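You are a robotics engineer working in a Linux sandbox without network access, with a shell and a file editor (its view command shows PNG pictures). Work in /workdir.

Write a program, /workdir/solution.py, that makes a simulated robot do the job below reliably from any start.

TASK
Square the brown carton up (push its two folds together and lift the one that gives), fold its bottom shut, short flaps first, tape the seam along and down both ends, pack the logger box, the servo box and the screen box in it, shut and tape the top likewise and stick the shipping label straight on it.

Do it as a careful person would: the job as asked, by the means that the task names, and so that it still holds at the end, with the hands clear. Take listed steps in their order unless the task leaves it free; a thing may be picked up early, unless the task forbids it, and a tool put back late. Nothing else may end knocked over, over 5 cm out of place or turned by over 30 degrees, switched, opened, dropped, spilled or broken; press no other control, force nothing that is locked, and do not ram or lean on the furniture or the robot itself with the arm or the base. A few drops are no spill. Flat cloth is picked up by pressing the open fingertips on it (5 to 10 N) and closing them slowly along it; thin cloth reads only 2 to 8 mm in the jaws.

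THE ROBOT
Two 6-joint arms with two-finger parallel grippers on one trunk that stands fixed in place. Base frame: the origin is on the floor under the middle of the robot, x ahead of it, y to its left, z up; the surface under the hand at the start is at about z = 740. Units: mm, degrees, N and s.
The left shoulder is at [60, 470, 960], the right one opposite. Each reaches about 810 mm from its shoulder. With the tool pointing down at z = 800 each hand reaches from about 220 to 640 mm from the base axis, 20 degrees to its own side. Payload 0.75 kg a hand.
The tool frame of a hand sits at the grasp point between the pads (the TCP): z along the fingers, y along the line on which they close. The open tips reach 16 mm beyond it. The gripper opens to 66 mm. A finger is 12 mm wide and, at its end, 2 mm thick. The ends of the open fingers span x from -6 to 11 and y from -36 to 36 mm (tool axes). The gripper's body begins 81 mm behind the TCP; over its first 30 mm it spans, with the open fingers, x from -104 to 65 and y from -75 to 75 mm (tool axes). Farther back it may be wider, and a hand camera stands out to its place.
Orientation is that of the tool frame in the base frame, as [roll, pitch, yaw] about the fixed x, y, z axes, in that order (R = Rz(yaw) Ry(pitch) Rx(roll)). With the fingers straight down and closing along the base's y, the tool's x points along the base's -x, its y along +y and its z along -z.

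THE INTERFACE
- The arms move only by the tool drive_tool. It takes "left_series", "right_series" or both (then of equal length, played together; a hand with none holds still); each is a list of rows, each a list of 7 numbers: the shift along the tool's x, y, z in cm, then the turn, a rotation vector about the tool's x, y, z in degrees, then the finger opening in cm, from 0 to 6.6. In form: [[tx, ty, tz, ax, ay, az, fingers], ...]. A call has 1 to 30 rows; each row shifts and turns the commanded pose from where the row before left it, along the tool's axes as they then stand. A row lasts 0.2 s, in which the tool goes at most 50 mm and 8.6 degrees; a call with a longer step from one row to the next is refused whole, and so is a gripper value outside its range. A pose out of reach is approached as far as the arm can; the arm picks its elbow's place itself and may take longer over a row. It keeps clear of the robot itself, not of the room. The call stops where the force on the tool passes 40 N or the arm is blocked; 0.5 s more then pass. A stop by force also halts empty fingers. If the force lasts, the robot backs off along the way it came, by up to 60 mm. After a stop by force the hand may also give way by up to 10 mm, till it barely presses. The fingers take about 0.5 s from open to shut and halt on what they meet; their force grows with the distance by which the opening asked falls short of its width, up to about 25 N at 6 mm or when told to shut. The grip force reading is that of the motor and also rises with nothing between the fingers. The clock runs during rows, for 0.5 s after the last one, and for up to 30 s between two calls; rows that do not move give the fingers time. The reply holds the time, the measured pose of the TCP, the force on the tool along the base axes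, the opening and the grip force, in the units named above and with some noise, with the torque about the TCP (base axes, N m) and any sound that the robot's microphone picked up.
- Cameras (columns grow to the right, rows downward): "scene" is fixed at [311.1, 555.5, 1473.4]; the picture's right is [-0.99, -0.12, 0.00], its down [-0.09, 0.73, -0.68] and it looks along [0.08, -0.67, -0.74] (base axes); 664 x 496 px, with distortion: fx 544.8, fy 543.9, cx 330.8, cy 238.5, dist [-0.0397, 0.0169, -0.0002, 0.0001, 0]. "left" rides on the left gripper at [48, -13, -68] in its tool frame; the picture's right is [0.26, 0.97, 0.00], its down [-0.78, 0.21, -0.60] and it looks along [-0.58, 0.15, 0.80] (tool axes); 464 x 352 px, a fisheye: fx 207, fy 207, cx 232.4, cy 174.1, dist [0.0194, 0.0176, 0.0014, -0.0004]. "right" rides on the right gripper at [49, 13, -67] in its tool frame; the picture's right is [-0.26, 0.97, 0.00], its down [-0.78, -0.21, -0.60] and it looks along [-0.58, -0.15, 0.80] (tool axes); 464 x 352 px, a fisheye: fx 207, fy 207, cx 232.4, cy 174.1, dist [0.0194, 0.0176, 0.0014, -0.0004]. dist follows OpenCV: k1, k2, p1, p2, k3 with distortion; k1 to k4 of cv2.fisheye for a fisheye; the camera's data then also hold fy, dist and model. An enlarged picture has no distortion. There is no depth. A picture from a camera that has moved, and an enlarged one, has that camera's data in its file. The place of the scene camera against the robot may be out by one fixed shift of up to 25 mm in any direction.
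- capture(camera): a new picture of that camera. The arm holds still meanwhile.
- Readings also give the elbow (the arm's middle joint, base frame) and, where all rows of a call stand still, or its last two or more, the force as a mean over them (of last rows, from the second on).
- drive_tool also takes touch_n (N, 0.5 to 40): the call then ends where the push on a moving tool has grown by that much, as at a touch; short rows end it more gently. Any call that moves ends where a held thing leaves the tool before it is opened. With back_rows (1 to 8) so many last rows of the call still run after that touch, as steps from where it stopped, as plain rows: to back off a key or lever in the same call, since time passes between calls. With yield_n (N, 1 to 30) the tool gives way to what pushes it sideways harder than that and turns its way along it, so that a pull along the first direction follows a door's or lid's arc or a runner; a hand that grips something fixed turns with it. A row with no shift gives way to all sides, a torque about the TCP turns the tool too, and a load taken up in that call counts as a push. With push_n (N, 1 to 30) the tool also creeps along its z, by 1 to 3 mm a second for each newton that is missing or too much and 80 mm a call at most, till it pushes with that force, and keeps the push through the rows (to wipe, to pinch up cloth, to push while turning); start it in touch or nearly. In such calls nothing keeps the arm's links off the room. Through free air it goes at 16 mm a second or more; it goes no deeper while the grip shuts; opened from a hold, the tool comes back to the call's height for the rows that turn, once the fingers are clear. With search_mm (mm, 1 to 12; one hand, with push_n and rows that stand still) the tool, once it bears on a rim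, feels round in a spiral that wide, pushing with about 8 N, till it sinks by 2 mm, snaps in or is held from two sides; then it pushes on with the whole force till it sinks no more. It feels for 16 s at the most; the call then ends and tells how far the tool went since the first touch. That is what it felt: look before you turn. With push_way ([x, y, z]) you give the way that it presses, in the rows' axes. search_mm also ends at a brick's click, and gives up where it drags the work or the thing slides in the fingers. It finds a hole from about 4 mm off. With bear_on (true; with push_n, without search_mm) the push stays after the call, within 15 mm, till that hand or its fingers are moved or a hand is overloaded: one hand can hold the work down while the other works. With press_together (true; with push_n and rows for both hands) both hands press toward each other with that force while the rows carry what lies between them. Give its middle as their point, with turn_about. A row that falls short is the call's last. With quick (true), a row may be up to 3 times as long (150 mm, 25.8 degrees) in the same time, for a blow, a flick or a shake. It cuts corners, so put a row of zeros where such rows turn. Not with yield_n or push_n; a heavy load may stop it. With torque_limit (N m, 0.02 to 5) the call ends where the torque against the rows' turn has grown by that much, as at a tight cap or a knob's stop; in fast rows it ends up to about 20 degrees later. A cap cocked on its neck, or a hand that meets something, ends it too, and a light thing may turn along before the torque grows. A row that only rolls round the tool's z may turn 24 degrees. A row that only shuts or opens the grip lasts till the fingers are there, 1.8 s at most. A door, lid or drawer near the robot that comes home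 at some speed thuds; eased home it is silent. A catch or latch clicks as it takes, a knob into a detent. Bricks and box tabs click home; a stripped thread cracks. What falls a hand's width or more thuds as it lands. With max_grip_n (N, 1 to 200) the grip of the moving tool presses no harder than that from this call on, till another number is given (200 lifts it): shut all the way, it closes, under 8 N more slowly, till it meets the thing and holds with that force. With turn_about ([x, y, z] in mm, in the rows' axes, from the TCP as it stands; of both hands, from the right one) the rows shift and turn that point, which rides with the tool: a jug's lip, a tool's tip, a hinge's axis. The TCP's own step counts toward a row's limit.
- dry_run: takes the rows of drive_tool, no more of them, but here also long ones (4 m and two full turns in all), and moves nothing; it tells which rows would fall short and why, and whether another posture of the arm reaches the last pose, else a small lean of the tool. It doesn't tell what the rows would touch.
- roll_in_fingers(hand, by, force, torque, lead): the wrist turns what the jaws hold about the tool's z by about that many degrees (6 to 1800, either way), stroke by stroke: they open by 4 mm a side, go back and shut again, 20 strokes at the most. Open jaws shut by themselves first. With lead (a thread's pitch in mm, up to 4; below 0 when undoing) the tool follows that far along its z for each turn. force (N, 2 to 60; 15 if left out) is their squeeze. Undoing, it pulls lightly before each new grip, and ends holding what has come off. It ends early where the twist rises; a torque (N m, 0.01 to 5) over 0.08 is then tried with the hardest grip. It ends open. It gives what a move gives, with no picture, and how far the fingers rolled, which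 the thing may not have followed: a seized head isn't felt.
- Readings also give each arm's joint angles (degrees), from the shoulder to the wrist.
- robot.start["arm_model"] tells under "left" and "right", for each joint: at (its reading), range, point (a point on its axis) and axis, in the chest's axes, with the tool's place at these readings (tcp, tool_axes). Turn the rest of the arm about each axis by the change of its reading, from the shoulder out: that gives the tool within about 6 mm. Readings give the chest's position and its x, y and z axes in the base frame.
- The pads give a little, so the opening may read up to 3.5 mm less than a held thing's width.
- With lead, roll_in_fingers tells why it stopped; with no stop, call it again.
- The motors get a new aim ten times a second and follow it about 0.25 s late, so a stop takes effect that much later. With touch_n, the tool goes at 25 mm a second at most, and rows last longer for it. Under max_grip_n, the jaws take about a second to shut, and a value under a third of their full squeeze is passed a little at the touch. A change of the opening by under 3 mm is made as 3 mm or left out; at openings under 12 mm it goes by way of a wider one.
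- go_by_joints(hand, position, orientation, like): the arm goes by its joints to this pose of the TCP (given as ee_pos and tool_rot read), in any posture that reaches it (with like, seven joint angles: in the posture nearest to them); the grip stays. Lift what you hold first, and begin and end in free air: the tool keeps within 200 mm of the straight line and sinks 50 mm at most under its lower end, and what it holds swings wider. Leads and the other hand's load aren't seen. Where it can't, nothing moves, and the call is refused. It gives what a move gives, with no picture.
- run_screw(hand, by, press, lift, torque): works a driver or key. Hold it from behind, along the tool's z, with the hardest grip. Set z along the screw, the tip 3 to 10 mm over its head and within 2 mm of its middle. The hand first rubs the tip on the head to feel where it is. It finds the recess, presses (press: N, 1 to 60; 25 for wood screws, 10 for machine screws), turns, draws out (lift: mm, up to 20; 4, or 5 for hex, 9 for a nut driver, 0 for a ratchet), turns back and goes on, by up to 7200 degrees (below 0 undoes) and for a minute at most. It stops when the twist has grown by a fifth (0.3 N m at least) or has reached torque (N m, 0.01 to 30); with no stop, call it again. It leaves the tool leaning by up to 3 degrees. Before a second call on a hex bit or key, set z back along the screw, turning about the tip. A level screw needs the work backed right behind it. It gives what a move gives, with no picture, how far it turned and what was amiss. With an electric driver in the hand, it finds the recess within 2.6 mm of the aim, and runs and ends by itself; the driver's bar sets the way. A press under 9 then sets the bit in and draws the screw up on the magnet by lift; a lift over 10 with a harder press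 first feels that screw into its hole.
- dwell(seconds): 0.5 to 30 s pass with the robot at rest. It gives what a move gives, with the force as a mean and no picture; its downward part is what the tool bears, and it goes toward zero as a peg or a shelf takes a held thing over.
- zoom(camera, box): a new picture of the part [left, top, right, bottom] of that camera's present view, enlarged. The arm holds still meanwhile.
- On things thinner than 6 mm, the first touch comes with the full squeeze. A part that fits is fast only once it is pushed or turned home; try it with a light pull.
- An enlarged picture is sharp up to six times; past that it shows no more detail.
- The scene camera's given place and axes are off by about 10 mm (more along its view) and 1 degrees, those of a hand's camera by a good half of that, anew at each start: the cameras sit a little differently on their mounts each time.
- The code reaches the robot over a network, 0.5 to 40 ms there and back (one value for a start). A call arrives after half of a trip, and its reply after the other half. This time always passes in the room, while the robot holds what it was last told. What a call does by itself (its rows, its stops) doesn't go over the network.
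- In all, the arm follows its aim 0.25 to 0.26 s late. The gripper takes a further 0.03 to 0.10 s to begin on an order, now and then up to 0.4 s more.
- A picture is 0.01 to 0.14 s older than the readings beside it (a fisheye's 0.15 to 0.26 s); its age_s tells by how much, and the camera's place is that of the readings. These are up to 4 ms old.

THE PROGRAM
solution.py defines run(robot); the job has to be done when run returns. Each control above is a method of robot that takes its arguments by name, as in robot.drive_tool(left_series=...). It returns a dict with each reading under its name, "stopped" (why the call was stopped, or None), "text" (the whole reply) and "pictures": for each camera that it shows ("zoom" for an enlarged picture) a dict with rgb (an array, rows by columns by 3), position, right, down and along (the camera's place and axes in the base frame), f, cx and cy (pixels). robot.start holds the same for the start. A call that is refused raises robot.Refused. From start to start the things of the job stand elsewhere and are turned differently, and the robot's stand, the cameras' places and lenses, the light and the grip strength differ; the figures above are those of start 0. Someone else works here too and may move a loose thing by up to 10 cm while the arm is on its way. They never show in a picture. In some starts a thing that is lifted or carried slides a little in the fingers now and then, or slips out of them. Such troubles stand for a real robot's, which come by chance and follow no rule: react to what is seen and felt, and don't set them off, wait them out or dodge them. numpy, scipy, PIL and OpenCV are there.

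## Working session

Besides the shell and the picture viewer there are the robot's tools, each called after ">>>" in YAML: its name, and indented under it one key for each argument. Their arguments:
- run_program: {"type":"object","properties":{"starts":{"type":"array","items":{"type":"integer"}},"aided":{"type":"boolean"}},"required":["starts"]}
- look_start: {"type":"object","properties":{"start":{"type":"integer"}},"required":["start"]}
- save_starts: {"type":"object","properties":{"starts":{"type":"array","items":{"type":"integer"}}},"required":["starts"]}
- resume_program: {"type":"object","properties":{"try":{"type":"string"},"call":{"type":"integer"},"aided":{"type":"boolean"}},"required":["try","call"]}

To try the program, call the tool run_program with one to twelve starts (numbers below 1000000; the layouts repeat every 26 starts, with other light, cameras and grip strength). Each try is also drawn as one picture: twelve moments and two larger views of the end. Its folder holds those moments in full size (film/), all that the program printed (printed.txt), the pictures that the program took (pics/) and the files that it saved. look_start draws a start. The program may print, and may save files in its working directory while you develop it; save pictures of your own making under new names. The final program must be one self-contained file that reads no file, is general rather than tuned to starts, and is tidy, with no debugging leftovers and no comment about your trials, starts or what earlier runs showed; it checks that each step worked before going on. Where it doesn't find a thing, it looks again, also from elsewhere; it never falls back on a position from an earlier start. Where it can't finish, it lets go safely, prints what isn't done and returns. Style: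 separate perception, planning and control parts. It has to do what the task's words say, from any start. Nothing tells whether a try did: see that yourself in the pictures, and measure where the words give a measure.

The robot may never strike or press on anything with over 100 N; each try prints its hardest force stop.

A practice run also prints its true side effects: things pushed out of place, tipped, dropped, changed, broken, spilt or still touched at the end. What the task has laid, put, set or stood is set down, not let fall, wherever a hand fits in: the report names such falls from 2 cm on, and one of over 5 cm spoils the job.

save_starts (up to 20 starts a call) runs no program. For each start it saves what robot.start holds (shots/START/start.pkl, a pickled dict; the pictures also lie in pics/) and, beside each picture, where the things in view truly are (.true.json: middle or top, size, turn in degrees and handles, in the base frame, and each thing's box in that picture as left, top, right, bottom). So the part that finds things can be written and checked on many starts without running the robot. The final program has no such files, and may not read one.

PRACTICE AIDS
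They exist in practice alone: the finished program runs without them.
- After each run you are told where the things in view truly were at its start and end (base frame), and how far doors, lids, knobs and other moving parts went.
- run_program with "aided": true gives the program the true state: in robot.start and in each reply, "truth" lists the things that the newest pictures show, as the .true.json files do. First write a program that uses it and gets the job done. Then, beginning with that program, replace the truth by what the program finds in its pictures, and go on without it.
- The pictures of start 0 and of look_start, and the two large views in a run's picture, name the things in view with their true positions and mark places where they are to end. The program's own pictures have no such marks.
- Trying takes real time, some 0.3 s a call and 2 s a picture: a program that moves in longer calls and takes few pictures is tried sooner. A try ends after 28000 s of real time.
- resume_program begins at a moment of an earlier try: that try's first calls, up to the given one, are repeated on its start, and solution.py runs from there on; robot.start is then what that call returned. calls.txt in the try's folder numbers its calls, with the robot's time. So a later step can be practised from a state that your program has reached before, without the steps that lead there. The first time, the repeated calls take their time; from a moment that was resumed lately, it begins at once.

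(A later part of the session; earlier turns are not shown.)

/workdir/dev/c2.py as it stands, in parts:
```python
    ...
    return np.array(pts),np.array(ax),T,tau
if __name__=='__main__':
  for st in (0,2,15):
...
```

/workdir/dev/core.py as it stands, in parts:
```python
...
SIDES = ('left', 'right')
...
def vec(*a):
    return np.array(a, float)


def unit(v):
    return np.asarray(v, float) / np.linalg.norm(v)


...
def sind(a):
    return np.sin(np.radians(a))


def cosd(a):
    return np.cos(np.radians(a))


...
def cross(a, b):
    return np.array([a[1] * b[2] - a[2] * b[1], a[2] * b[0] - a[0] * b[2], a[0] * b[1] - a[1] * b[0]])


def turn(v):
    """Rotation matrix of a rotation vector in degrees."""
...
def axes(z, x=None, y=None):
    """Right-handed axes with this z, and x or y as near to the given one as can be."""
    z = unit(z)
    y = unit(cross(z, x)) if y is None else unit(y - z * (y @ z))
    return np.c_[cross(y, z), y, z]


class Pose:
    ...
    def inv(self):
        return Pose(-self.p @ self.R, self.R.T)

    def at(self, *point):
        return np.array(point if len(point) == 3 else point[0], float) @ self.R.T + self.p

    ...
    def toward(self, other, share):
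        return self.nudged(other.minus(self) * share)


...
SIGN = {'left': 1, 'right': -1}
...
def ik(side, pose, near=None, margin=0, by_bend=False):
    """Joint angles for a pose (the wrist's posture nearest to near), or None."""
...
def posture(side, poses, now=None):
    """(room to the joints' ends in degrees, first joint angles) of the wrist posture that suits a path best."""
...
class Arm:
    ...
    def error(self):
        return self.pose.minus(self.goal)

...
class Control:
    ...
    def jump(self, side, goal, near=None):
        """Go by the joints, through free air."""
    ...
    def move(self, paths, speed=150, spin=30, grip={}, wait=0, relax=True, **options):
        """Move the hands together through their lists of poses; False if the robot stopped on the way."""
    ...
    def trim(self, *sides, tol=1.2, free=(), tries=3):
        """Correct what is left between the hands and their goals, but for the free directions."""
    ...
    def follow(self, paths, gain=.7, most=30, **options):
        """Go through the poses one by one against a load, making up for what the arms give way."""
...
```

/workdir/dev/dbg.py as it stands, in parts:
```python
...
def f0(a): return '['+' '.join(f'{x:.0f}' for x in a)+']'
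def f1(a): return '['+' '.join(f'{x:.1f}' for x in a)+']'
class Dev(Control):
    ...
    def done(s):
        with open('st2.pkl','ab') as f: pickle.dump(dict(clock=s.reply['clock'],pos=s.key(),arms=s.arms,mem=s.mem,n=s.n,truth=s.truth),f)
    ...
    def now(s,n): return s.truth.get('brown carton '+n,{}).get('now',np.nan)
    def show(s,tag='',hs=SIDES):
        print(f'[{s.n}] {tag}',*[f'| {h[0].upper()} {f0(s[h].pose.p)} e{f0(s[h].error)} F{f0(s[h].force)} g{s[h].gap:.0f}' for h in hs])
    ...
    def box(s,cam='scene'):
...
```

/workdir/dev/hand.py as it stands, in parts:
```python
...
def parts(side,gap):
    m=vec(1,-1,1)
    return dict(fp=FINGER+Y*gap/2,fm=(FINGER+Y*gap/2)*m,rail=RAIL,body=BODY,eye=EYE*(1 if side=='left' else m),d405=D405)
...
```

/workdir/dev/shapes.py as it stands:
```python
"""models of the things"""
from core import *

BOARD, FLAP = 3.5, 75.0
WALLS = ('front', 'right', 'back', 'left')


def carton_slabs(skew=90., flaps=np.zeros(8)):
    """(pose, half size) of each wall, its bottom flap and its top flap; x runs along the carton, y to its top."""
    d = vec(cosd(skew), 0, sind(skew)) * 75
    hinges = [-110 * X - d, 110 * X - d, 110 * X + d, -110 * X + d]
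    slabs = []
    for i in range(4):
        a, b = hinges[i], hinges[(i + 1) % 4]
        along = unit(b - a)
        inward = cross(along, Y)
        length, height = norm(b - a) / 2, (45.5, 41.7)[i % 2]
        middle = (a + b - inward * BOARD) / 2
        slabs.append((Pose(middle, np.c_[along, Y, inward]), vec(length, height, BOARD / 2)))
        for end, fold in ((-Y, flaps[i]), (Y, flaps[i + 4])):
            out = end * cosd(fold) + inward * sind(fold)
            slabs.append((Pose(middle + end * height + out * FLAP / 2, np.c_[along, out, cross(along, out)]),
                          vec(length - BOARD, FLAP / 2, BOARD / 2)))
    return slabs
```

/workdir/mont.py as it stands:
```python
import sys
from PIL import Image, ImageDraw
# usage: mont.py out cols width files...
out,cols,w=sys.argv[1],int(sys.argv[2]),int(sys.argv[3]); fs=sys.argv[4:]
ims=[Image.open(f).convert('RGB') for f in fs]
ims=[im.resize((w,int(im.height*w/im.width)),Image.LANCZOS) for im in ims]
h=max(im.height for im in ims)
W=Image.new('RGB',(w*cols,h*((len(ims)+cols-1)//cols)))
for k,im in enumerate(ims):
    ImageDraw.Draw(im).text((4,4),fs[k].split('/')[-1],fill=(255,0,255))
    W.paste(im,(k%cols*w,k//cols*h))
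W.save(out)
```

```bash
cd /workdir && cat runs/017_start0/solution.py; echo ------; cat runs/025_start0/solution.py; echo ------; cat runs/036_start0/solution.py; head -30 runs/036_start0/printed.txt; echo -----; cat runs/019_start0/solution.py
```

```text
import sys; sys.path.insert(0,'/workdir/dev')
from dbg import *
def run(robot):
    c=Dev(robot,0); L,R=c['left'],c['right']; K=[]
    tip=lambda p,Rm:Pose(p-Rm[:,2]*16,Rm)
    now=lambda: c.now('left wall')
    bw=c.T('brown carton back wall'); a=vec(*bw['pivot'])-vec(*c.T('brown carton left wall')['centre']); u=unit(a*vec(1,1,0)); v=cross(Z,u); o=vec(*bw['centre'][:2],740)-150*u
    P=lambda a,z,w=0: o+u*a+v*w+Z*z
    tl,tr=48,47
    RL=axes(u*sind(tl)-Z*cosd(tl),x=-v); RR=axes(-u*sind(tr)-Z*cosd(tr),x=-v)
    def log():
        pv=vec(*c.T('brown carton back wall')['pivot']); tp=R.pose.at(0,0,16)
        for A in (L,R): K.append((A.side,A.q,ik(A.side,A.sent,A.q),A.force,A.moment))
        pickle.dump(K,open('K.pkl','wb'))
        return f"{R.force@u:.0f}/{L.force@u:.0f},z{tp[2]-pv[2]:.1f},u{(tp-pv)@u:.0f}:{now()}"
    c.jump('left',tip(P(-130,100),RL)); c.jump('right',tip(P(280,100),RR))
    c.move(dict(left=tip(P(-116,12),RL),right=tip(P(275,12),RR)),grip=dict(left=0,right=0)); c.trim(*SIDES); c.cap('scene')
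    c.move(dict(left=tip(P(-116,-2),RL),right=tip(P(275,-2),RR)),speed=30); c.show('down')
    z0=R.pose.at(0,0,16)[2]-740; print('tip on table',z0,L.pose.at(0,0,16)[2]-740)
    hz=z0+7.5
    c.move(dict(right=tip(P(267,hz),RR)),speed=30); c.trim('right',tol=.6)
    out=[]
    for d in range(0,-60,-3):
        for A in (L,R): A.fix[:3]-=.5*v*(A.error[:3]@v)
        R.fix[2]-=.5*R.error[2]
        c.move(dict(right=tip(P(260+d,hz),RR),left=L.goal+u*(1.5 if d<-8 else 0)),speed=30,relax=False); out.append(log())
        if R.force@u>27 or now()>5: break
    print(*out); c.show('pushed'); out=[]
    for k in range(8):
        c.move(dict(right=R.goal+Z*3),speed=30,relax=False); out.append(log())
    print(*out); c.show('lifted'); c.mem.update(u=u,v=v,o=o); c.cap('scene'); c.carton()
    if now()<5: return
    th=now(); t=R.pose.at(0,0,16); H=t-150*(u*cosd(th)+Z*sind(th))
    L.fix[:]=0; R.fix[:]=0; Lp=L.pose-Z*3
    for th in range(15,100,10):
        c.move(dict(right=tip(H+(150-8)*(u*cosd(th)+Z*sind(th)),RR),left=Lp),speed=40,relax=False); print(th,log(),f0(R.force),f0(R.error))
    c.cap('scene'); c.carton()
    c.move(dict(right=R.goal+Z*15+u*25),speed=30); c.carton()
    c.call('dwell',seconds=3);c.cap('scene'); c.carton()
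    c.call('dwell',seconds=20);c.cap('scene'); c.carton()
------
import sys; sys.path.insert(0,'/workdir/dev')
from dbg import *
import time
def run(robot):
    c=Dev(robot,0); L,R=c['left'],c['right']; u,v=c.mem['u'],c.mem['v']
    tip=lambda p,Rm:Pose(p-Rm[:,2]*16,Rm)
    now=lambda: c.now('left wall')
    c.cap('scene'); th=now(); t=R.pose.at(0,0,16); H=t-150*(u*cosd(th)+Z*sind(th)); print(H,th)
    c.move(dict(left=[L.goal-u*15+Z*15,L.goal-u*120+Z*250]))
    def at(th,r=143):
        tl=np.interp(th,[90,140],[47,5]); return tip(H+r*(u*cosd(th)+Z*sind(th)),axes(-u*sind(tl)-Z*cosd(tl),x=-v))
    def back(top):
        out=[]
        for th in range(top,25,-10):
            c.move(dict(right=at(th,min(143+(top-th)*.7,165))),speed=60,relax=False); out.append(f'{th}:{now()}')
        print(' back',*out)
    for top in (120,):
        for th in range(100,171,10):
            c.move(dict(right=at(th)),speed=40,relax=False); print(th,now(),f0(R.force),f0(R.error),f0(c.T('brown carton')['centre']))
        c.cap('scene'); c.carton(); back(170)
    c.cap('scene'); c.carton()
------
import sys; sys.path.insert(0,'/workdir/dev')
from dbg import *
def run(robot):
    c=Dev(robot,0); L,R=c['left'],c['right']
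    c.move(dict(right=R.goal+vec(0,-100,200),left=L.goal+Z*60))
    B=c.box(); u,v,w=B.R.T
    t=unit(Z-Y)
    def hold(B,gap,tau=8): return {h:B@tip(vec(-SIGN[h]*(113.5+gap+6*sind(tau)),0,25),axes(SIGN[h]*X*cosd(tau)-t*sind(tau),x=-t)) for h in SIDES}
    up=B+Z*80; end=Pose((320,0,740+120.5+35),np.c_[-Y,-Z,X])
    P=[up]+[up.toward(end,k/8) for k in range(1,9)]
    for h in SIDES:
        m,q=posture(h,[hold(p,0)[h] for p in [B]+P]); print(h,m,q); c.jump(h,hold(B,25)[h]+Z*90,q)
    c.move(hold(B,12),grip=dict(left=66,right=66)); c.trim(*SIDES); c.move(hold(B,0),speed=30)
    for h in SIDES: c[h].push=(SIGN[h]*u*10,16*Z)
    c.move(hold(B,0),speed=30); c.show(f'clamped')
    c.move({h:[hold(p,0)[h] for p in P] for h in SIDES},speed=100,spin=30); c.show('up'); c.box()
    end=end-Z*35
    c.move(hold(end,0),speed=50); c.show('down'); c.box()
    for h in SIDES: c[h].push=(0*u,16*Z)
    c.move(hold(end,0),speed=50); c.move(hold(end,30),speed=80); B=c.box(); u,v,w=B.R.T
    def arc(H,n):
        def at(phi):
            r=np.interp(phi,[0,90,135],[62,62,50]); d=Z*cosd(phi)+n*sind(phi); o=Z*sind(phi)-n*cosd(phi); a=np.interp(phi,[0,45,90,135],[82,50,42,28])
            return tip(H+d*r+o*np.interp(phi,[45,90],[2.5,6]),axes(-Z*cosd(a)+n*sind(a),x=-n))
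        return at
    A=dict(left=arc(B.at(-111.75,-41.7,0),u),right=arc(B.at(111.75,-41.7,0),-u))
    for h in SIDES: print(posture(h,[A[h](p) for p in range(-20,140,20)],c[h].q))
    c.move({h:A[h](-15) for h in SIDES},grip=dict(left=56,right=56)); c.trim(*SIDES); c.cap('scene')
    nw=lambda:f"{c.now('left bottom flap')}/{c.now('right bottom flap')}"
    for p in range(0,146,9):
        ok=c.follow({h:[A[h](p)] for h in SIDES},speed=60); print(p,nw(),c.now('left wall'),f0(L.force),f0(R.force),f0(L.fix[:3]),f0(R.fix[:3]))
        if not ok or max(L.force[2],R.force[2])>22: break
    c.box()
    for h in SIDES: c[h].fix[:]=0
    c.move({h:[A[h](q) for q in range(p,50,-15)] for h in SIDES},speed=60)
    c.move({h:c[h].goal+Z*70+SIGN[h]*Y*50 for h in SIDES}); c.box()
resumed; match 0.05 call 71
     box [345 2 819] u[-0.08, -1.0, 0.0] v[1.0, -0.08, -0.0] th93 bot(f,r,b,l) - -0 0 0 top - -0 0 0 res 1.1
left 26.55903472349108 [ 25.8  39.6 124.3 -65.2 -77.3 -30.6]
right 25.823303157737122 [ 31.4  37.6 132.8 -49.8 -78.  -37.9]
[79] clamped | L [353 131 842] e[-1 -0 -3 0 0 -0] F[7 6 -8] g66 | R [333 -127 845] e[-1 1 -0 0 0 0] F[1 -7 -3] g66
[80] up | L [343 130 895] e[-3 -0 -2 0 0 -1] F[-4 10 1] g66 | R [347 -129 896] e[0 1 -1 0 0 -0] F[-2 -8 -0] g66
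     box [326 0 897] u[0.01, -1.0, 0.02] v[0.0, -0.02, -1.0] th90 bot(f,r,b,l) - -0 0 0 top 1 -0 0 0 res 1.0
[82] down | L [343 130 862] e[-3 -1 0 -0 0 -0] F[-3 9 1] g66 | R [348 -130 863] e[1 0 1 0 -0 -0] F[0 -9 -4] g66
     box [326 -0 863] u[0.01, -1.0, 0.02] v[0.0, -0.02, -1.0] th90 bot(f,r,b,l) - -0 0 0 top 1 -0 0 0 res 1.0
     box [326 -2 861] u[0.01, -1.0, 0.0] v[0.0, -0.0, -1.0] th90 bot(f,r,b,l) - -0 0 0 top 1 -0 0 0 res 0.7
(np.float64(30.30035880457762), array([ 25.2,  12.4, 134. , -72.3, -69.1,  32.2]))
(np.float64(31.064716824604247), array([ 23.7,  13.2, 132.5, -75.2, -70.6,  33.4]))
0 0.3/0.4 89.9 [-6 5 3] [-6 -3 3] [-1 -0 1] [-1 0 1]
9 7.5/7.6 90.0 [-1 2 -8] [-0 -3 -7] [-2 -2 1] [-3 1 1]
18 16.5/15.3 90.3 [-0 5 -6] [-1 -5 -6] [-4 -4 -1] [-6 4 1]
27 27.4/26.5 90.3 [-1 5 -4] [-0 -5 -6] [-5 -3 -2] [-6 4 0]
36 35.9/36.6 90.3 [-5 10 3] [-6 -10 -0] [-6 -4 -3] [-6 5 -1]
45 46.7/47.0 90.3 [-5 10 3] [-6 -10 1] [-6 -4 -2] [-7 5 -0]
54 55.7/56.6 90.3 [-4 10 2] [-6 -11 3] [-6 -4 -2] [-7 5 -0]
63 63.8/65.8 90.3 [-5 10 2] [-6 -12 2] [-7 -5 -2] [-7 5 -0]
72 74.1/75.6 90.3 [-5 9 3] [-6 -11 3] [-7 -4 -2] [-7 4 -1]
81 82.5/83.8 90.3 [-6 10 4] [-6 -10 3] [-7 -4 -2] [-7 4 -2]
90 91.4/92.1 90.3 [-7 10 3] [-7 -11 5] [-6 -2 -2] [-7 3 -3]
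99 94.1/94.6 90.2 [-4 6 6] [-6 -10 10] [-7 0 -7] [-8 -1 -9]
108 100.4/101.4 90.2 [2 3 16] [-2 -6 21] [-9 2 -14] [-11 -3 -17]
117 105.7/107.2 90.1 [3 1 24] [-0 -3 29] [-11 4 -23] [-14 -6 -28]
     box [332 -1 861] u[0.01, -1.0, -0.0] v[-0.0, 0.0, -1.0] th90 bot(f,r,b,l) -4 107 9 106 top - -0 9 0 res 1.0
     box [322 -1 861] u[0.01, -1.0, 0.0] v[0.0, -0.0, -1.0] th90 bot(f,r,b,l) -1 54 1 54 top - -0 2 0 res 0.8
-----
import sys; sys.path.insert(0,'/workdir/dev')
from dbg import *
def run(robot):
    c=Dev(robot,0); L,R=c['left'],c['right']
    t=c.T('red tape gun'); G=Pose(t['centre'],turn(Z*t['yaw']))
    H=Pose((-42,-17,-4),axes(-Z,y=Y)); c.mem['H']=H
    c.jump('left',Pose((330,300,1000),axes(-Z,y=Y)))
    c.jump('right',G@H+Z*120); c.move(dict(right=G@H+Z*50),grip=dict(right=44)); c.trim('right')
    c.move(dict(right=G@H),speed=50); c.trim('right'); c.show('at',['right']); c.cap('right')
    c.move(dict(right=None),grip=dict(right=0),wait=4); c.show('shut',['right']); print(R.squeeze); c.cap('scene'); c.gun(); f=R.force; m=R.moment
    c.move(dict(right=R.goal+Z*150),speed=50); c.show('up',['right']); print(R.moment*100,m*100); sc=c.cap('scene'); c.gun(); c.zoomat(sc,'scene',R.pose.p,90); c.cap('right')
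    G2=Pose((430,-150,1000),np.c_[-Z,X,-Y]); P=G2@H; print(ik('right',P))
    c.move(dict(right=[R.goal+Z*100,P]),speed=100); c.show('upright',['right']); print(R.moment*100); sc=c.cap('scene'); c.gun(); c.zoomat(sc,'scene',G2.p,150); c.cap('right')
    c.jump('left',Pose((420,10,900),axes(-Y,x=Z))); lc=c.cap('left'); c.zoomat(lc,'left',G2.at(135,-35,0),70); c.gun()
```

```bash
cd /workdir && ls tmp | head -50; for r in runs/0{01,02,03,04,05,06,18,19,20,21,22,23}*; do echo $r $(ls $r/pics 2>/dev/null | grep png | tr '\n' ' '); done
```

```text
all0.png
all1.png
cal0.pkl
cal15.pkl
cal2.pkl
g.py
h.py
m.png
runs/001*
runs/002*
runs/003_start1 000_left.png 000_right.png 000_scene.png 001_zoom.png 002_zoom.png 003_zoom.png 004_zoom.png 005_zoom.png 006_zoom.png 007_zoom.png 008_zoom.png
runs/004_start0 000_left.png 000_right.png 000_scene.png 028_right.png 029_zoom.png
runs/005_start0 000_left.png 000_right.png 000_scene.png 003_scene.png 004_zoom.png 005_zoom.png 006_zoom.png 008_zoom.png 010_right.png 011_zoom.png 014_right.png 015_zoom.png 017_right.png 018_zoom.png
runs/006_start0 000_left.png 000_right.png 000_scene.png 012_right.png 032_right.png 051_left.png 070_left.png
runs/018_start0 059_scene.png 065_scene.png 086_scene.png
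runs/019_start0 000_left.png 000_right.png 000_scene.png 007_right.png 009_scene.png 011_scene.png 012_zoom.png 013_right.png 016_scene.png 017_zoom.png 018_right.png 020_left.png 021_zoom.png
runs/020_start0 020_right.png 023_scene.png 024_zoom.png 033_scene.png 034_zoom.png 037_scene.png 038_zoom.png 044_scene.png 045_zoom.png
runs/021_start0 061_scene.png 062_zoom.png 067_scene.png 068_zoom.png 074_scene.png 075_zoom.png
runs/022_start0 076_zoom.png 079_scene.png 087_left.png 088_scene.png 089_zoom.png 097_left.png 098_scene.png 099_zoom.png
runs/023_start0 099_scene.png 100_scene.png 108_scene.png 109_zoom.png 117_scene.png 118_zoom.png 125_scene.png 126_zoom.png 133_scene.png 134_zoom.png
```

```bash
cd /workdir && python mont.py tmp/m.png 3 520 runs/005_start0/pics/004_zoom.png runs/005_start0/pics/005_zoom.png runs/005_start0/pics/006_zoom.png runs/005_start0/pics/011_zoom.png runs/005_start0/pics/015_zoom.png runs/005_start0/pics/018_zoom.png runs/019_start0/pics/021_zoom.png runs/022_start0/pics/089_zoom.png runs/003_start1/pics/001_zoom.png
```

```text
(no output)
```

View /workdir/tmp/m.png

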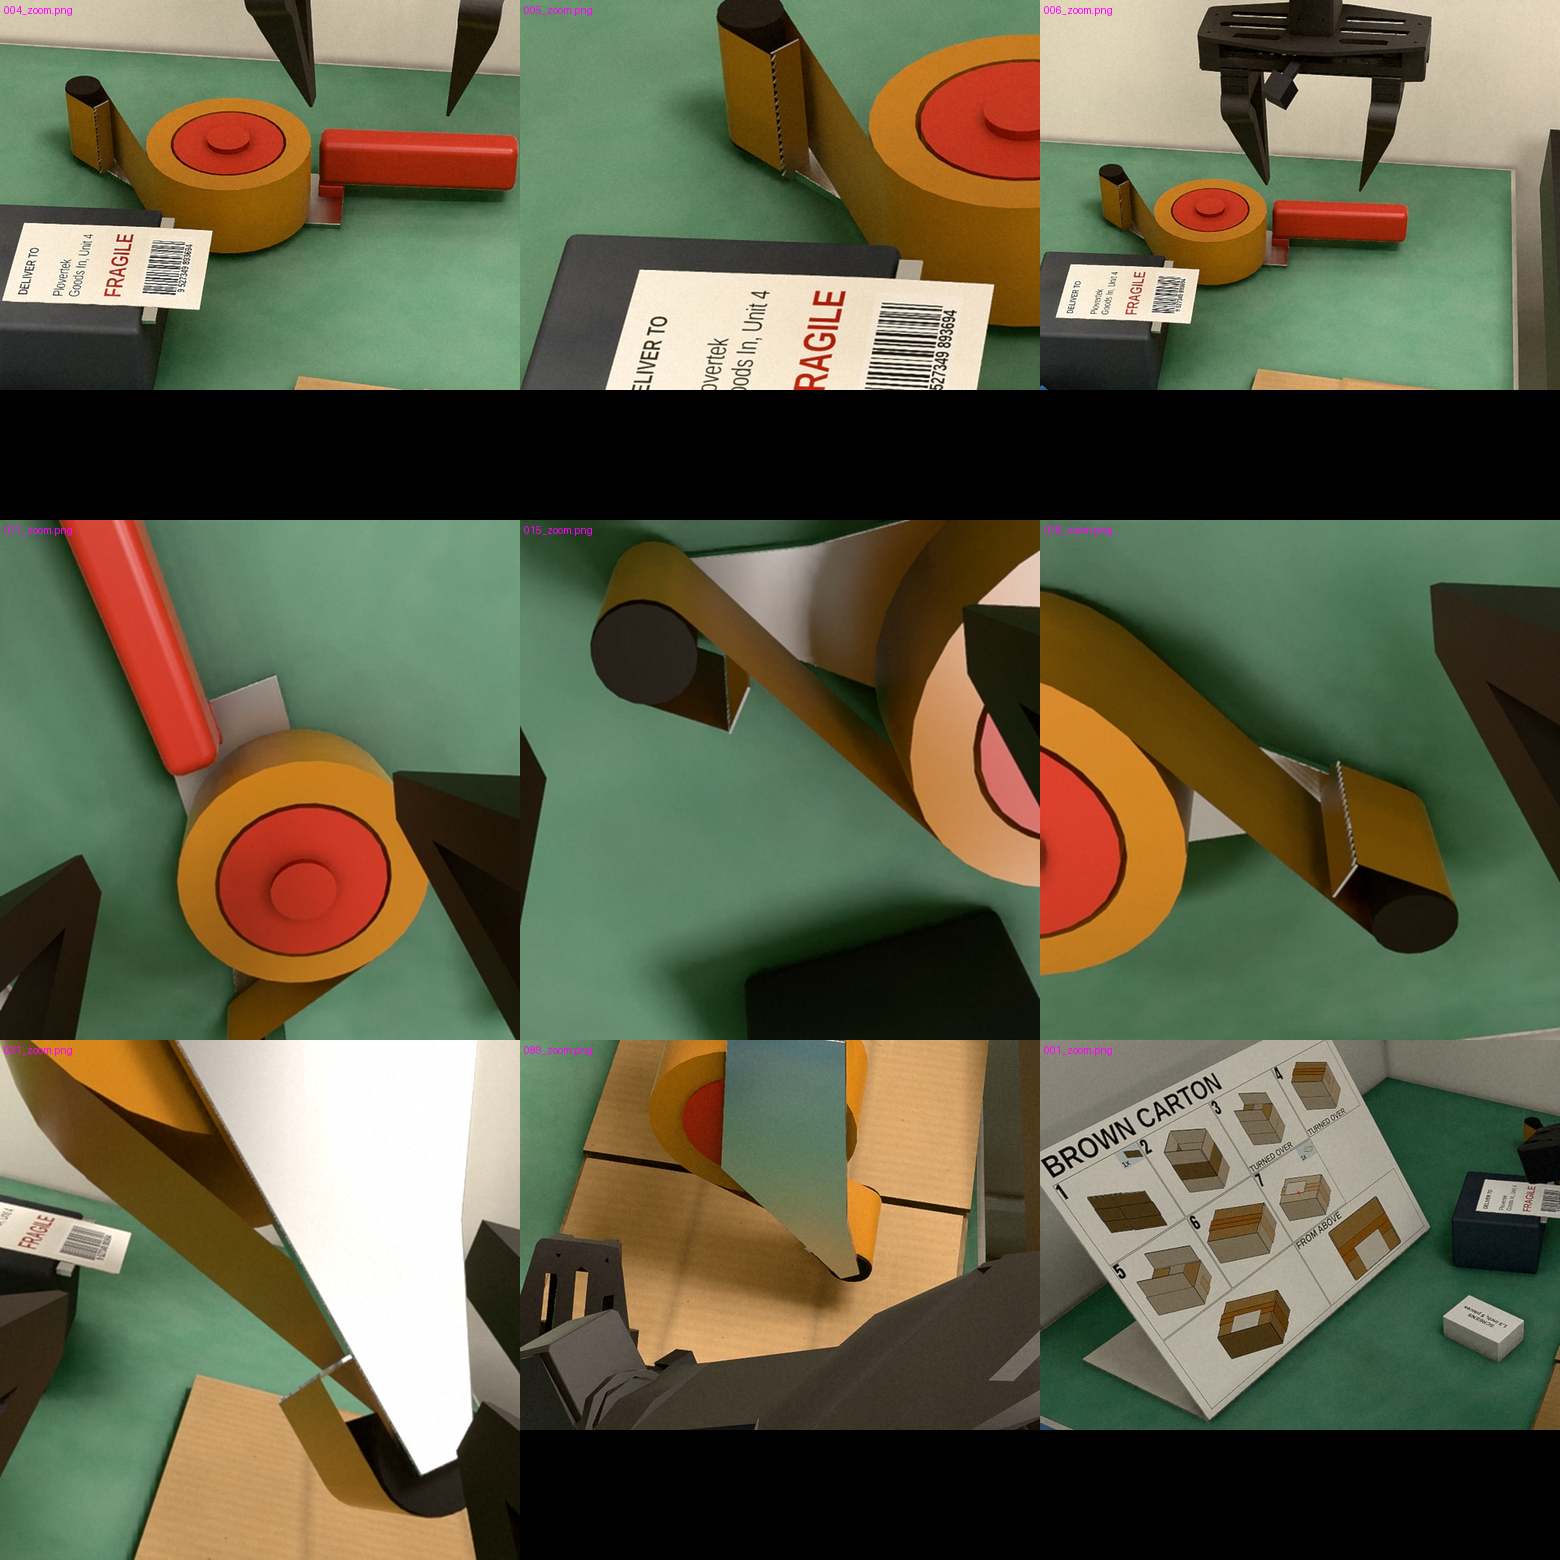

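```bash
cd /workdir && cat > tmp/scan.py <<'E'
import sys; sys.path.insert(0,'dev')
from core import *
tip=lambda p,R:Pose(p-R[:,2]*16,R)
def hand(h,way,a,b,z,g,be,off=0):
    b,be,off=b*way,be*way,off*way
    n=SIGN[h]*Y; up=Z*cosd(be)+X*sind(be)
    return tip(vec(b,SIGN[h]*a,z)+off*cross(Y,up),axes(-up*cosd(g)-n*sind(g),x=-n))
path=[(160,56,70,32,-38,66),(135,56,56,32,-38,66),(106,57,54,28,-38,66),(85,60,44,24,-38,66),(70,62,27,20,-38,66),(60,63,-3,20,-38,66),(56,73,-4,20,-42,40),(52,73,-4,20,-46,9),(100,60,20,20,-46,32),(180,60,35,20,-46,32)]
pin=lambda h,way:[hand(h,way,*p[:5],p[5]/2+2) for p in path]
def side(way,es,a,sx):
    return [tip(vec(way*(76.75-70*sind(p)),a,70*cosd(p)),axes(-way*X*cosd(e)-Z*sind(e),x=sx*Y)) for p,e in es]
I=Pose((-42,20,24),np.c_[(-cosd(36.5),0,sind(36.5)),Y,(-sind(36.5),0,-cosd(36.5))])
def gun(a,z,ph,flip=False):
    gx=Y*cosd(ph)-Z*sind(ph); gy=Y*sind(ph)+Z*cosd(ph); G=Pose((0,0,0),np.c_[gx,gy,cross(gx,gy)])
    G=G+(vec(0,a,z)-G.at(142,-51,0)); return G@I.inv()
def rep(side,P):
    m,q=posture(side,P)
    if m<-100: return '   --   '
    Q=[q]
    for p in P[1:]: Q.append(ik(side,p,Q[-1],None))
    Q=np.array(Q); return f'{m:4.0f}/{np.abs(Q[:,4]).min():3.0f}'
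def best(side,Ps): return max((rep(side,P) for P in Ps),key=lambda s:-999 if '--' in s else float(s.split('/')[0]))
if __name__=='__main__':
  print('                 pinL+    pinR+    pinL-    pinR-    ironR+   foldL-   ironL-   foldR+   holdN    holdF    gun55    gun70')
  for th in (15,30,45,60):
    for x,y in ((330,-20),(330,-70),(380,-20),(380,-70)):
      for zh in (906,832):
        T=Pose((x,y,zh),turn(-th*Z)); W=lambda P:[T@p for p in P]
        iron=[(30,24),(60,24),(90,24)]; fold=[(-10,20),(45,35),(90,50)]
        o=[rep('left',W(pin('left',1))),rep('right',W(pin('right',1))),rep('left',W(pin('left',-1))),rep('right',W(pin('right',-1))),
           best('right',[W(side(1,iron,-30,s)) for s in(1,-1)]),best('left',[W(side(-1,fold,0,s)) for s in(1,-1)]),
           best('left',[W(side(-1,iron,30,s)) for s in(1,-1)]),best('right',[W(side(1,fold,0,s)) for s in(1,-1)]),
           rep('left',W([tip(vec(0,-80,z),axes(-Z+.2*Y,x=Y)) for z in (80,0)])),rep('left',W([tip(vec(0,50,z),axes(-Z-.2*Y,x=-Y)) for z in (80,0)]))]
        for ph in (55,70): o.append(rep('right',W([gun(a,z,ph) for a,z in((140,-50),(125,-50),(125,12),(0,12),(-125,12),(-125,-50))])))
        print(f'{th:3d} {x} {y:4d} {zh}',*o)
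E
python tmp/scan.py
```

```text
                 pinL+    pinR+    pinL-    pinR-    ironR+   foldL-   ironL-   foldR+   holdN    holdF    gun55    gun70
 15 330  -20 906    4/  9   30/ 22   17/ 93   31/ 64    --      40/ 52   41/ 55    --       --      38/ 70    --       --   
 15 330  -20 832    --      38/ 13   19/ 85   35/ 56    --      33/ 45   30/ 55    --       --      33/ 59   15/ 93    --   
 15 330  -70 906   11/ 12   15/ 18   16/ 94   36/ 67   -1/115   31/ 58   34/ 57    --       --      27/ 76   11/ 98    --   
 15 330  -70 832    --      30/  7   10/ 86   40/ 59    4/110   25/ 51   24/ 56    --       --      24/ 65   21/ 92    --   
 15 380  -20 906   29/ 13   18/ 19   10/100   32/ 69    --      37/ 50   39/ 50    --       --      31/ 76    --       --   
 15 380  -20 832    --      39/  8   11/ 92   30/ 61    --      31/ 43   29/ 51    --       --      27/ 65    --       --   
 15 380  -70 906   29/ 15   -0/ 15    --      38/ 72    --      28/ 56   32/ 52    --       --       --       --       --   
 15 380  -70 832    4/  3   36/  2   -5/ 92   34/ 64    --      22/ 50   23/ 52    --       --      17/ 73   12/100    --   
 30 330  -20 906   41/ 10   42/ 42   -1/107   42/ 45   17/100   45/ 38   46/ 41    --       --      33/ 76   29/ 82    --   
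 30 330  -20 832   20/  4   39/ 35    9/ 98   39/ 38   12/ 95   38/ 31   35/ 44   -5/ 83    --      29/ 65   25/ 77    --   
 30 330  -70 906   34/ 15   38/ 38    --      37/ 50   16/100   37/ 42   39/ 41    5/ 89    --       --      26/ 84    --   
 30 330  -70 832   28/  5   31/ 31    --      32/ 43   18/ 95   30/ 36   29/ 43    8/ 81    --      20/ 72   32/ 78   15/ 85
 30 380  -20 906   35/ 16   41/ 36    --      37/ 50    4/107   42/ 34   44/ 35    --       --      16/ 83    --       --   
 30 380  -20 832   29/  8   37/ 30    --      34/ 44    2/103   35/ 29   33/ 40    --       --      22/ 72   15/ 82    --   
 30 380  -70 906   27/ 20   42/ 31    --      32/ 56    8/107   34/ 38   37/ 36    --       --       --      23/ 90    --   
 30 380  -70 832   22/ 11   36/ 24    --      39/ 48    9/103   27/ 34   28/ 38    --       --       --      23/ 84    --   
 45 330  -20 906   34/ 23   29/ 62    --      34/ 24   30/ 84   42/ 21   49/ 25   25/ 77    --      25/ 83   38/ 64    --   
 45 330  -20 832   29/ 18   36/ 54    --      38/ 16   21/ 81   29/ 17   37/ 35   19/ 70    --      24/ 72   34/ 59   17/ 64
 45 330  -70 906   26/ 25   30/ 60    --      36/ 28   31/ 86   39/ 24   43/ 26   22/ 76    --       --      38/ 69   28/ 77
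 45 330  -70 832   22/ 18   35/ 51    --      30/ 20   25/ 82   34/ 22   32/ 33   23/ 68    --       1/ 82   30/ 64   26/ 70
 45 380  -20 906   20/ 29   32/ 56    --      40/ 30   23/ 90   26/ 15   46/ 20   13/ 85    --       --      29/ 69    --   
 45 380  -20 832   19/ 23   33/ 49    --      38/ 24   15/ 86   11/ 16   35/ 31    8/ 77    --      15/ 81   26/ 64    --   
 45 380  -70 906    --      35/ 52    --      42/ 34   25/ 91   25/ 20   40/ 20   16/ 83    --       --      36/ 74    --   
 45 380  -70 832    8/ 25   39/ 45    --      36/ 28   19/ 87   25/ 17   30/ 28   14/ 75    --       --      32/ 69   13/ 74
 60 330  -20 906    --      33/ 78    --       --      38/ 70   30/  2   49/ 17   40/ 63    --       --      38/ 34   31/ 49
 60 330  -20 832    7/ 33   31/ 69    --      41/  2   28/ 68   38/  8   37/ 31   32/ 56   15/ 84   18/ 81   30/ 33   29/ 44
 60 330  -70 906    --      35/ 73    --       --      42/ 73   31/  6   43/ 14   37/ 64    --       --      31/ 42   39/ 56
 60 330  -70 832    --      38/ 64    --       --      32/ 70   35/  9   33/ 27   35/ 56    --       --      22/ 40   35/ 50
 60 380  -20 906    --      35/ 74    --       2/ 16   32/ 74   23/  5   45/ 17   32/ 70    --       --      39/ 43    --   
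 60 380  -20 832    --      28/ 66    --      35/  4   23/ 71   38/ 10   34/ 29   25/ 62    --       --      34/ 41   18/ 50
 60 380  -70 906    --      36/ 70    --      10/ 17   36/ 77   38/  7   40/ 12   33/ 69    --       --      37/ 51   28/ 62
 60 380  -70 832    --      35/ 62    --      36/  5   27/ 74   32/  5   30/ 24   28/ 62    --       --      29/ 48   26/ 55
```

```bash
cd /workdir && cat > tmp/scan2.py <<'E'
import sys; sys.path.insert(0,'tmp')
from scan import *
import hand as HM
def hold(B,t,at,gap,tau=8): return {h:B@tip(at+X*-SIGN[h]*(113.5+gap+6*sind(tau)),axes(SIGN[h]*X*cosd(tau)-t*sind(tau),x=-t)) for h in SIDES}
def plate(h,P):
    lo=999
    for p in P:
        W=np.vstack([p.at(v[::7]) for v in HM.parts(h,66).values()]); m=W[:,0]<165
        lo=min(lo,W[:,2].min()-740,(W[m,2].min()-833) if m.any() else 999)
    return round(lo)
for th in (30,37,45):
  for x,y in ((330,-20),(330,-50),(360,-20),(360,-50)):
    T=turn(-th*Z); S=Pose((x,y,860.5),T@np.c_[-Y,-Z,X]); o=[]
    for d in (1,-1):
        E=Pose((x,y,818.5),turn(d*90*Y)@np.c_[-Y,-Z,X])
        t=unit(-Y+E.R.T@Z); at=(E.R.T@Z)*25
        Bs=[S+Z*0]+[(S+Z*35).toward(E+Z*77,k/6) for k in range(7)]+[E]
        for h in SIDES:
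            P=[hold(S,t,at,30)[h]+Z*90,hold(S,t,at,30)[h]]+[hold(b,t,at,0)[h] for b in Bs]+[hold(E,t,at,30)[h]]
            o.append(f'{rep(h,P)} {plate(h,P):3d}')
    print(th,x,y,*o,sep=' | ')
E
python tmp/scan2.py
```

```text
30 | 330 | -20 |   15/ 74  45 |   12/ 56 -31 |    5/ 65  46 |   13/ 67  28
30 | 330 | -50 |   18/ 71  45 |    5/ 59 -31 |    7/ 62  46 |   10/ 70  28
30 | 360 | -20 |   14/ 74  45 |   14/ 56 -29 |    2/ 66  46 |   18/ 66  45
30 | 360 | -50 |   16/ 71  45 |    8/ 59 -29 |    0/ 63  46 |   15/ 69  45
37 | 330 | -20 |    9/ 74  45 |   17/ 51 -31 |   -2/ 65  46 |   10/ 67  -5
37 | 330 | -50 |   11/ 71  45 |   11/ 54 -31 |   -5/ 62  46 |    4/ 69  -5
37 | 360 | -20 |    7/ 74  45 |   17/ 51 -31 |  -13/ 65  46 |   14/ 65  15
37 | 360 | -50 |   10/ 71  45 |   12/ 54 -31 |    --     46 |   10/ 68  15
45 | 330 | -20 |    2/ 74  45 |   22/ 45 -31 |    --     46 |   12/ 67  -6
45 | 330 | -50 |    4/ 71  45 |   18/ 47 -31 |    --     46 |    5/ 69  -6
45 | 360 | -20 |    2/ 74  45 |   22/ 45 -31 |    --     46 |   14/ 65  -5
45 | 360 | -50 |   -0/ 71  45 |   18/ 48 -31 |    --     46 |    8/ 67  -5
```

```bash
cd /workdir && cat > tmp/scan3.py <<'E'
import sys; sys.path.insert(0,'tmp')
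from scan import *
np.set_printoptions(precision=0,suppress=True)
def iron(way,psi,e,s,a,sx,lift=0,gap=66):
    Rm=axes(X*cosd(e)-Z*sind(e),x=sx*Y)
    p=Y*a+way*X*(76.75-75*sind(psi)+1.75*cosd(psi))+Z*(75*cosd(psi)+1.75*sind(psi)+lift)
    return Pose(p-Rm@vec(0,-(gap/2+2+.4*s)*np.sign(Rm[2,1]),16-s),Rm)
for th in (0,10):
 for x,y in ((330,-5),(330,-50),(360,-50)):
  for zh in (906,832):
    T=Pose((x,y,zh),turn(-th*Z)); W=lambda P:[T@p for p in P]
    print(th,x,y,zh,rep('left',W(pin('left',-1))),rep('right',W(pin('right',-1))),end=' iron')
    for sx in (1,-1):
        P=W([iron(-1,39,24,20,30,sx,60),iron(-1,39,24,20,30,sx),iron(-1,90,24,20,30,sx),iron(1,0,38,25,0,sx,20),iron(1,45,28,25,0,sx),iron(1,90,26,25,-40,sx)])
        print(rep('left',P),posture('left',P)[1],end='')
    print(' gun',*[rep('right',W([gun(a,z,ph) for a,z,ph in((140,-50,p0),(125,-50,p0),(125,12,p0),(0,12,p0),(-125,12,55),(-125,-50,70),(-125,-50,90))])) for p0 in (30,40,50)])
T=Pose((327,-5,906)); P=[T@p for p in pin('left',-1)]; print(posture('left',P),ik('left',P[-1],posture('left',P)[1]))
E
python tmp/scan3.py
```

```text
0 330 -5 906   32/ 80   31/ 79 iron  26/ 67 [ 80.  21.  84. -69.  75.  10.]  26/ 67 [ 80.  21.  84. 111. -75.  10.] gun  -11/102  -11/105    --   
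0 330 -5 832   27/ 71   29/ 71 iron  19/ 61 [ 80.  26.  91. -72.  71.  22.]  19/ 61 [ 80.  26.  91. 108. -71.  22.] gun    1/ 98    1/101    --   
0 330 -50 906   28/ 77   30/ 79 iron  15/ 69 [ 81.  29.  70. -67.  78.   5.]  15/ 69 [ 81.  29.  70. 113. -78.   5.] gun   -6/103   -6/105   -6/111
0 330 -50 832   22/ 69   33/ 71 iron   9/ 67 [ 81.  34.  77. -70.  74.  16.]   9/ 67 [ 81.  34.  77. 110. -74.  16.] gun    4/ 99    4/100    4/104
0 360 -50 906   24/ 80   27/ 83 iron   --    [ 78.  31.  68. -67.  75.   3.]   --    [ 78.  31.  68. 113. -75.   3.] gun  -13/106  -13/110    --   
0 360 -50 832   18/ 73   30/ 74 iron   7/ 64 [ 78.  35.  75. -71.  71.  14.]   7/ 64 [ 78.  35.  75. 109. -71.  14.] gun   -2/103   -2/105   -2/110
10 330 -5 906   22/ 88   33/ 69 iron  31/ 56 [ 78.  15.  93. -71.  64.   8.]  31/ 56 [ 78.  15.  93. 109. -64.   8.] gun    3/ 91    3/ 94    --   
10 330 -5 832   23/ 80   32/ 61 iron  24/ 52 [ 78.  20. 100. -78.  60.  22.]  24/ 52 [ 78.  20. 100. 102. -60.  22.] gun   12/ 88   12/ 90   12/ 95
10 330 -50 906   22/ 89   38/ 71 iron  21/ 58 [ 79.  23.  80. -69.  66.   4.]  21/ 58 [ 79.  23.  80. 111. -66.   4.] gun    4/ 93    4/ 95    4/100
10 330 -50 832   17/ 80   36/ 63 iron  16/ 56 [ 79.  28.  87. -75.  62.  17.]  15/ 56 [ 79.  28.  87. 105. -62.  17.] gun   14/ 90   14/ 91   14/ 94
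10 360 -50 906   18/ 92   36/ 74 iron  -5/ 56 [ 76.  24.  78. -69.  63.   2.]  -5/ 56 [ 76.  24.  78. 111. -63.   2.] gun   -1/ 96   -1/ 99   -1/104
10 360 -50 832   12/ 84   33/ 66 iron  14/ 54 [ 76.  29.  85. -75.  59.  15.]  14/ 54 [ 76.  29.  85. 105. -59.  15.] gun    9/ 93    9/ 94    9/ 99
(np.float64(32.08310704756669), array([ 34.,   4., 108.,  48.,  83., 122.])) [ 33.  16. 102.  41.  92. 122.]
```

```bash
cd /workdir
cat > solution.py <<'E'
import sys; sys.path.insert(0,'/workdir/dev')
from dbg import *
def run(robot):
    c=Dev(robot,0); L,R=c['left'],c['right']
    B=c.box(); u,v,w=B.R.T; T=Pose(B.at(0,-45.5,0),axes(Z,x=w)); c.mem['T']=T
    nw=lambda:f"{c.now('left bottom flap')}/{c.now('right bottom flap')} long {c.now('front bottom flap')}/{c.now('back bottom flap')} sw {c.now('back top flap')} {c.now('left wall')} {f0(c.T('brown carton back wall')['centre'])}"
    def iron(way,psi,e,s,a,lift=0):
        Rm=axes(X*cosd(e)-Z*sind(e),x=Y)
        p=Y*a+way*X*(76.75-75*sind(psi)+1.75*cosd(psi))+Z*(75*cosd(psi)+1.75*sind(psi)+lift)
        return T@Pose(p-Rm@vec(0,-(35+.4*s),16-s),Rm)
    def leave(h):
        c[h].fix[:]=0; g=c[h].goal; n=-SIGN[h]*u
        out=g.R[:,1]*np.sign(g.R[2,1]); z=g.R[:,2]; g=g+out*7-z*4
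        go({h:g},grip={h:32},speed=25,wait=1); go({h:g-z*28},speed=60)
        go({h:[g-z*36+n*50,g-z*36+n*120+Z*15,g-z*36+n*140+Z*100]},speed=80); print('left off',h,nw())
    def go(p,**k):
        while not c.move(p,**k) and 'left the tool' in c.reply['stopped']: p={h:(q[-1] if isinstance(q,list) else q) for h,q in p.items()}
    leave('left')
    first=lambda p,l=0:iron(-1,p,23,20,25,l)
    P=[first(39,80)+Y*130,first(39,30),first(39,10)]
    L.grip=66; go(dict(left=None)); c.jump('left',P[0],posture('left',P)[1])
    go(dict(left=P[1:])); c.trim('left'); L.push=(-7*Z,vec(0,-43,0)); go(dict(left=first(41)),speed=30,relax=False); print(nw(),f0(L.force))
    leave('right')
    for p in range(50,91,10):
        c.follow(dict(left=[first(p)]),speed=60); print(p,nw(),f0(L.force),f0(L.fix[:3]))
    if c.now('front bottom flap')<70: return
    L.push=(0*Z,Z); L.fix[:]=0; go(dict(left=[first(70),first(50),first(40,15)]),speed=60); 
    B=c.box(); T=Pose(B.at(0,-45.5,0),axes(Z,x=B.R[:,2]))
    second=lambda p,l=0:iron(1,p,np.interp(p,[25,90],[38,26]),np.interp(p,[0,90],[25,25]),0,l)
    go(dict(left=[first(40,50),second(0,25),second(0,6)])); c.trim('left')
    for p in (0,6,12,18,24,30,40,50,60,70,80,90):
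        L.push=(-Z*np.interp(p,[15,45,60,75],[14,7,6,11]),vec(0,-45,-9)); z=L.fix[2]
        c.follow(dict(left=[second(p,np.interp(p,[15,40],[-2,0]))]),speed=60)
        if p<30: L.fix[2]=z
        print(p,nw(),f0(L.force),f0(L.fix[:3]),f1(L.error[:3]),L.gap)
    B=c.box(); c.mem['T']=T=Pose(B.at(0,-45.5,0),axes(Z,x=B.R[:,2])); c.done(); c.show()
E
```

```text
(no output)
```

>>> resume_program:
  try: "045_start0"
  call: 109
  aided: true

```text
start 0: the program ran to its end; ended at 171 s after 36 calls; force stops 0; side effects: parcel back bottom is still touched; parcel front bottom is still touched; picture: runs/049_start0/film.png
truly, at the start (base frame, mm): brown carton middle [324.0, -44.0, 742.0], turned -94.0 degrees; logger box middle [542.0, 143.0, 760.0], turned -27.0 degrees; brown carton inside top [284.0, -41.0, 818.0], turned -94.0 degrees; servo box middle [605.0, -196.0, 757.0], turned 141.0 degrees; screen box middle [520.0, -31.0, 755.0], turned 75.0 degrees; shipping label middle [539.0, -321.0, 815.0], turned -87.0 degrees; brown carton back top flap middle [396.0, -200.0, 751.0], turned to 0.0 degrees (shut 90.0, open 0.0); brown carton back wall middle [312.0, -194.0, 751.0], turned to 178.0 degrees (shut 90.0, open 0.0); brown carton back bottom flap middle [229.0, -187.0, 751.0], turned to 0.0 degrees (shut 90.0, open 0.0); brown carton front top flap middle [407.0, -51.0, 742.0], turned to 0.0 degrees (shut 90.0, open 0.0); label feeder middle [565.0, -320.0, 777.0], turned -87.0 degrees; brown carton left top flap middle [406.0, -15.0, 748.0], turned to 0.0 degrees (shut 90.0, open 0.0); brown carton left wall middle [327.0, -9.0, 748.0], turned to 2.0 degrees (shut 90.0, open 0.0); brown carton front bottom flap middle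 [240.0, -38.0, 742.0], turned to 0.0 degrees (shut 90.0, open 0.0); brown carton left bottom flap middle [247.0, -3.0, 748.0], turned to 0.0 degrees (shut 90.0, open 0.0); red tape gun middle [458.0, -501.0, 769.0], turned 3.0 degrees
truly, at the end (base frame, mm): brown carton middle [220.0, -6.0, 857.0], turned -89.0 degrees; logger box middle [542.0, 143.0, 760.0], turned -27.0 degrees; brown carton inside top [295.0, -5.0, 900.0], turned -89.0 degrees; servo box middle [605.0, -196.0, 757.0], turned 141.0 degrees; screen box middle [520.0, -31.0, 755.0], turned 75.0 degrees; shipping label middle [539.0, -321.0, 815.0], turned -87.0 degrees; brown carton back bottom flap middle [333.0, -2.0, 911.0], turned to 86.5 degrees (shut 90.0, open 0.0); brown carton back wall middle [373.0, -1.0, 865.0], turned to 88.9 degrees (shut 90.0, open 0.0); brown carton left bottom flap middle [294.0, 70.0, 903.0], turned to 89.5 degrees (shut 90.0, open 0.0); brown carton right bottom flap middle [295.0, -77.0, 903.0], turned to 89.4 degrees (shut 90.0, open 0.0); brown carton front bottom flap middle [256.0, -6.0, 908.0], turned to 84.4 degrees (shut 90.0, open 0.0); brown carton left wall middle [295.0, 108.0, 861.0], turned to 91.1 degrees (shut 90.0, open 0.0); brown carton right wall middle [299.0, -115.0, 861.0], turned to 91.1 degrees (shut 90.0, open 0.0); brown carton back top flap middle [378.0, -1.0, 781.0], turned to -1.3 degrees (shut 90.0, open 0.0); brown carton left top flap middle [299.0, 107.0, 781.0], turned to 1.3 degrees (shut 90.0, open 0.0); brown carton right top flap middle [302.0, -116.0, 781.0], turned to -1.4 degrees (shut 90.0, open 0.0)
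truly, parts that move: brown carton back top flap turns from 90 (shut) to 0 (open) degrees: 0 at the start, -3.8 to 7 on the way, -1.3 at the end; brown carton back wall turns from 90 (shut) to 0 (open) degrees: 178 at the start, 88.9 to 178 on the way, 88.9 at the end; brown carton back bottom flap turns from 90 (shut) to 0 (open) degrees: 0 at the start, -0.6 to 86.5 on the way, 86.5 at the end; brown carton front top flap turns from 90 (shut) to 0 (open) degrees: 0 at the start, -4 to 0 on the way, -0.5 at the end; brown carton left top flap turns from 90 (shut) to 0 (open) degrees: 0 at the start, 0 to 1.3 on the way, 1.3 at the end; brown carton left wall turns from 90 (shut) to 0 (open) degrees: 2 at the start, 2 to 91.1 on the way, 91.1 at the end; brown carton front bottom flap turns from 90 (shut) to 0 (open) degrees: 0 at the start, 0 to 89.4 on the way, 84.4 at the end; brown carton left bottom flap turns from 90 (shut) to 0 (open) degrees: 0 at the start, 0 to 94.3 on the way, 89.5 at the end
resumed; match 0.0 call 117
     box [327 -5 861] u[0.02, -1.0, 0.0] v[-0.0, -0.0, -1.0] th87 bot(f,r,b,l) 39 92 0 94 top -4 -0 - 0 res 1.2
left off left 88.5/92.4 long 39.1/0.0 sw 6.8 87.4 [405 -7 861]
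88.5/92.9 long 42.5/0.0 sw 6.9 87.4 [405 -7 861] [0 -2 10]
left off right 88.6/84.1 long 45.2/-0.6 sw 2.7 87.4 [402 -7 861]
50 88.8/85.3 long 52.8/-0.6 sw 2.7 87.4 [402 -7 861] [-2 -2 9] [2 1 2]
60 89.0/86.7 long 63.0/-0.6 sw 2.7 87.4 [402 -7 861] [-2 -2 7] [2 1 4]
70 89.2/87.8 long 72.2/-0.6 sw 3.3 87.4 [403 -7 861] [-2 -2 6] [2 1 6]
80 89.5/88.7 long 80.7/-0.6 sw 3.5 87.5 [403 -7 861] [-2 -1 7] [3 1 6]
90 89.7/89.6 long 89.4/-0.6 sw 3.6 87.5 [404 -7 861] [-2 -4 9] [4 1 5]
     box [325 -6 861] u[0.01, -1.0, 0.0] v[-0.0, -0.0, -1.0] th88 bot(f,r,b,l) 41 84 -1 88 top -0 - 2 0 res 1.0
0 88.2/83.9 long 41.1/-0.6 sw 2.5 88.0 [404 -7 861] [4 -10 21] [-1 0 -1] [2.3 0.4 3.3] 63.1
6 88.2/83.8 long 40.9/3.6 sw 0.3 88.0 [399 -7 861] [8 -14 9] [-1 -0 -1] [-0.7 0.6 3.7] 64.3
12 88.2/83.8 long 40.8/6.8 sw -0.5 88.0 [398 -7 861] [8 -14 11] [-2 -1 -1] [1.7 0.5 4.6] 64.2
18 87.9/83.9 long 39.8/9.9 sw -2.2 88.2 [395 -7 861] [8 -14 10] [-4 -1 -1] [2.6 0.9 5.6] 64.2
24 87.4/84.0 long 38.5/14.2 sw -3.4 88.6 [393 -7 861] [9 -15 11] [-5 -3 -1] [1.8 2.0 7.0] 64.0
30 87.1/84.2 long 37.8/17.1 sw -3.8 88.8 [392 -6 861] [8 -14 9] [-8 -4 -7] [3.6 2.6 8.7] 64.0
40 86.3/84.7 long 36.7/25.7 sw -2.6 89.3 [393 -6 861] [5 -6 12] [-11 -6 -15] [5.2 2.1 11.3] 63.9
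50 87.3/87.5 long 41.3/55.9 sw 2.6 89.8 [400 -6 861] [3 -4 15] [-10 -4 -11] [-1.2 -3.1 -6.2] 63.6
60 87.4/87.5 long 44.3/56.5 sw -2.0 89.8 [392 -6 861] [4 -4 17] [-11 -2 -13] [0.6 -2.8 3.3] 63.1
70 88.7/88.8 long 69.2/75.8 sw -1.3 89.7 [370 -5 871] [6 -9 13] [-10 -1 -7] [-1.2 -0.7 -9.2] 63.8
80 89.2/89.1 long 75.6/81.5 sw -1.3 90.3 [370 -3 871] [7 -1 15] [-13 -3 -6] [3.7 2.0 -1.0] 63.4
90 89.5/89.4 long 84.4/86.4 sw -1.3 91.1 [373 -1 865] [10 -8 18] [-20 -6 -9] [10.0 4.8 4.5] 63.4
     box [297 -4 861] u[0.02, -1.0, -0.0] v[0.05, 0.0, -1.0] th91 bot(f,r,b,l) 84 89 86 90 top - -1 -1 1 res 1.0
[153]  | L [365 -0 950] e[10 5 5 -1 -1 2] F[10 -8 18] g63 | R [285 -213 1050] e[0 1 1 0 -0 0] F[-1 -1 -1] g32
```

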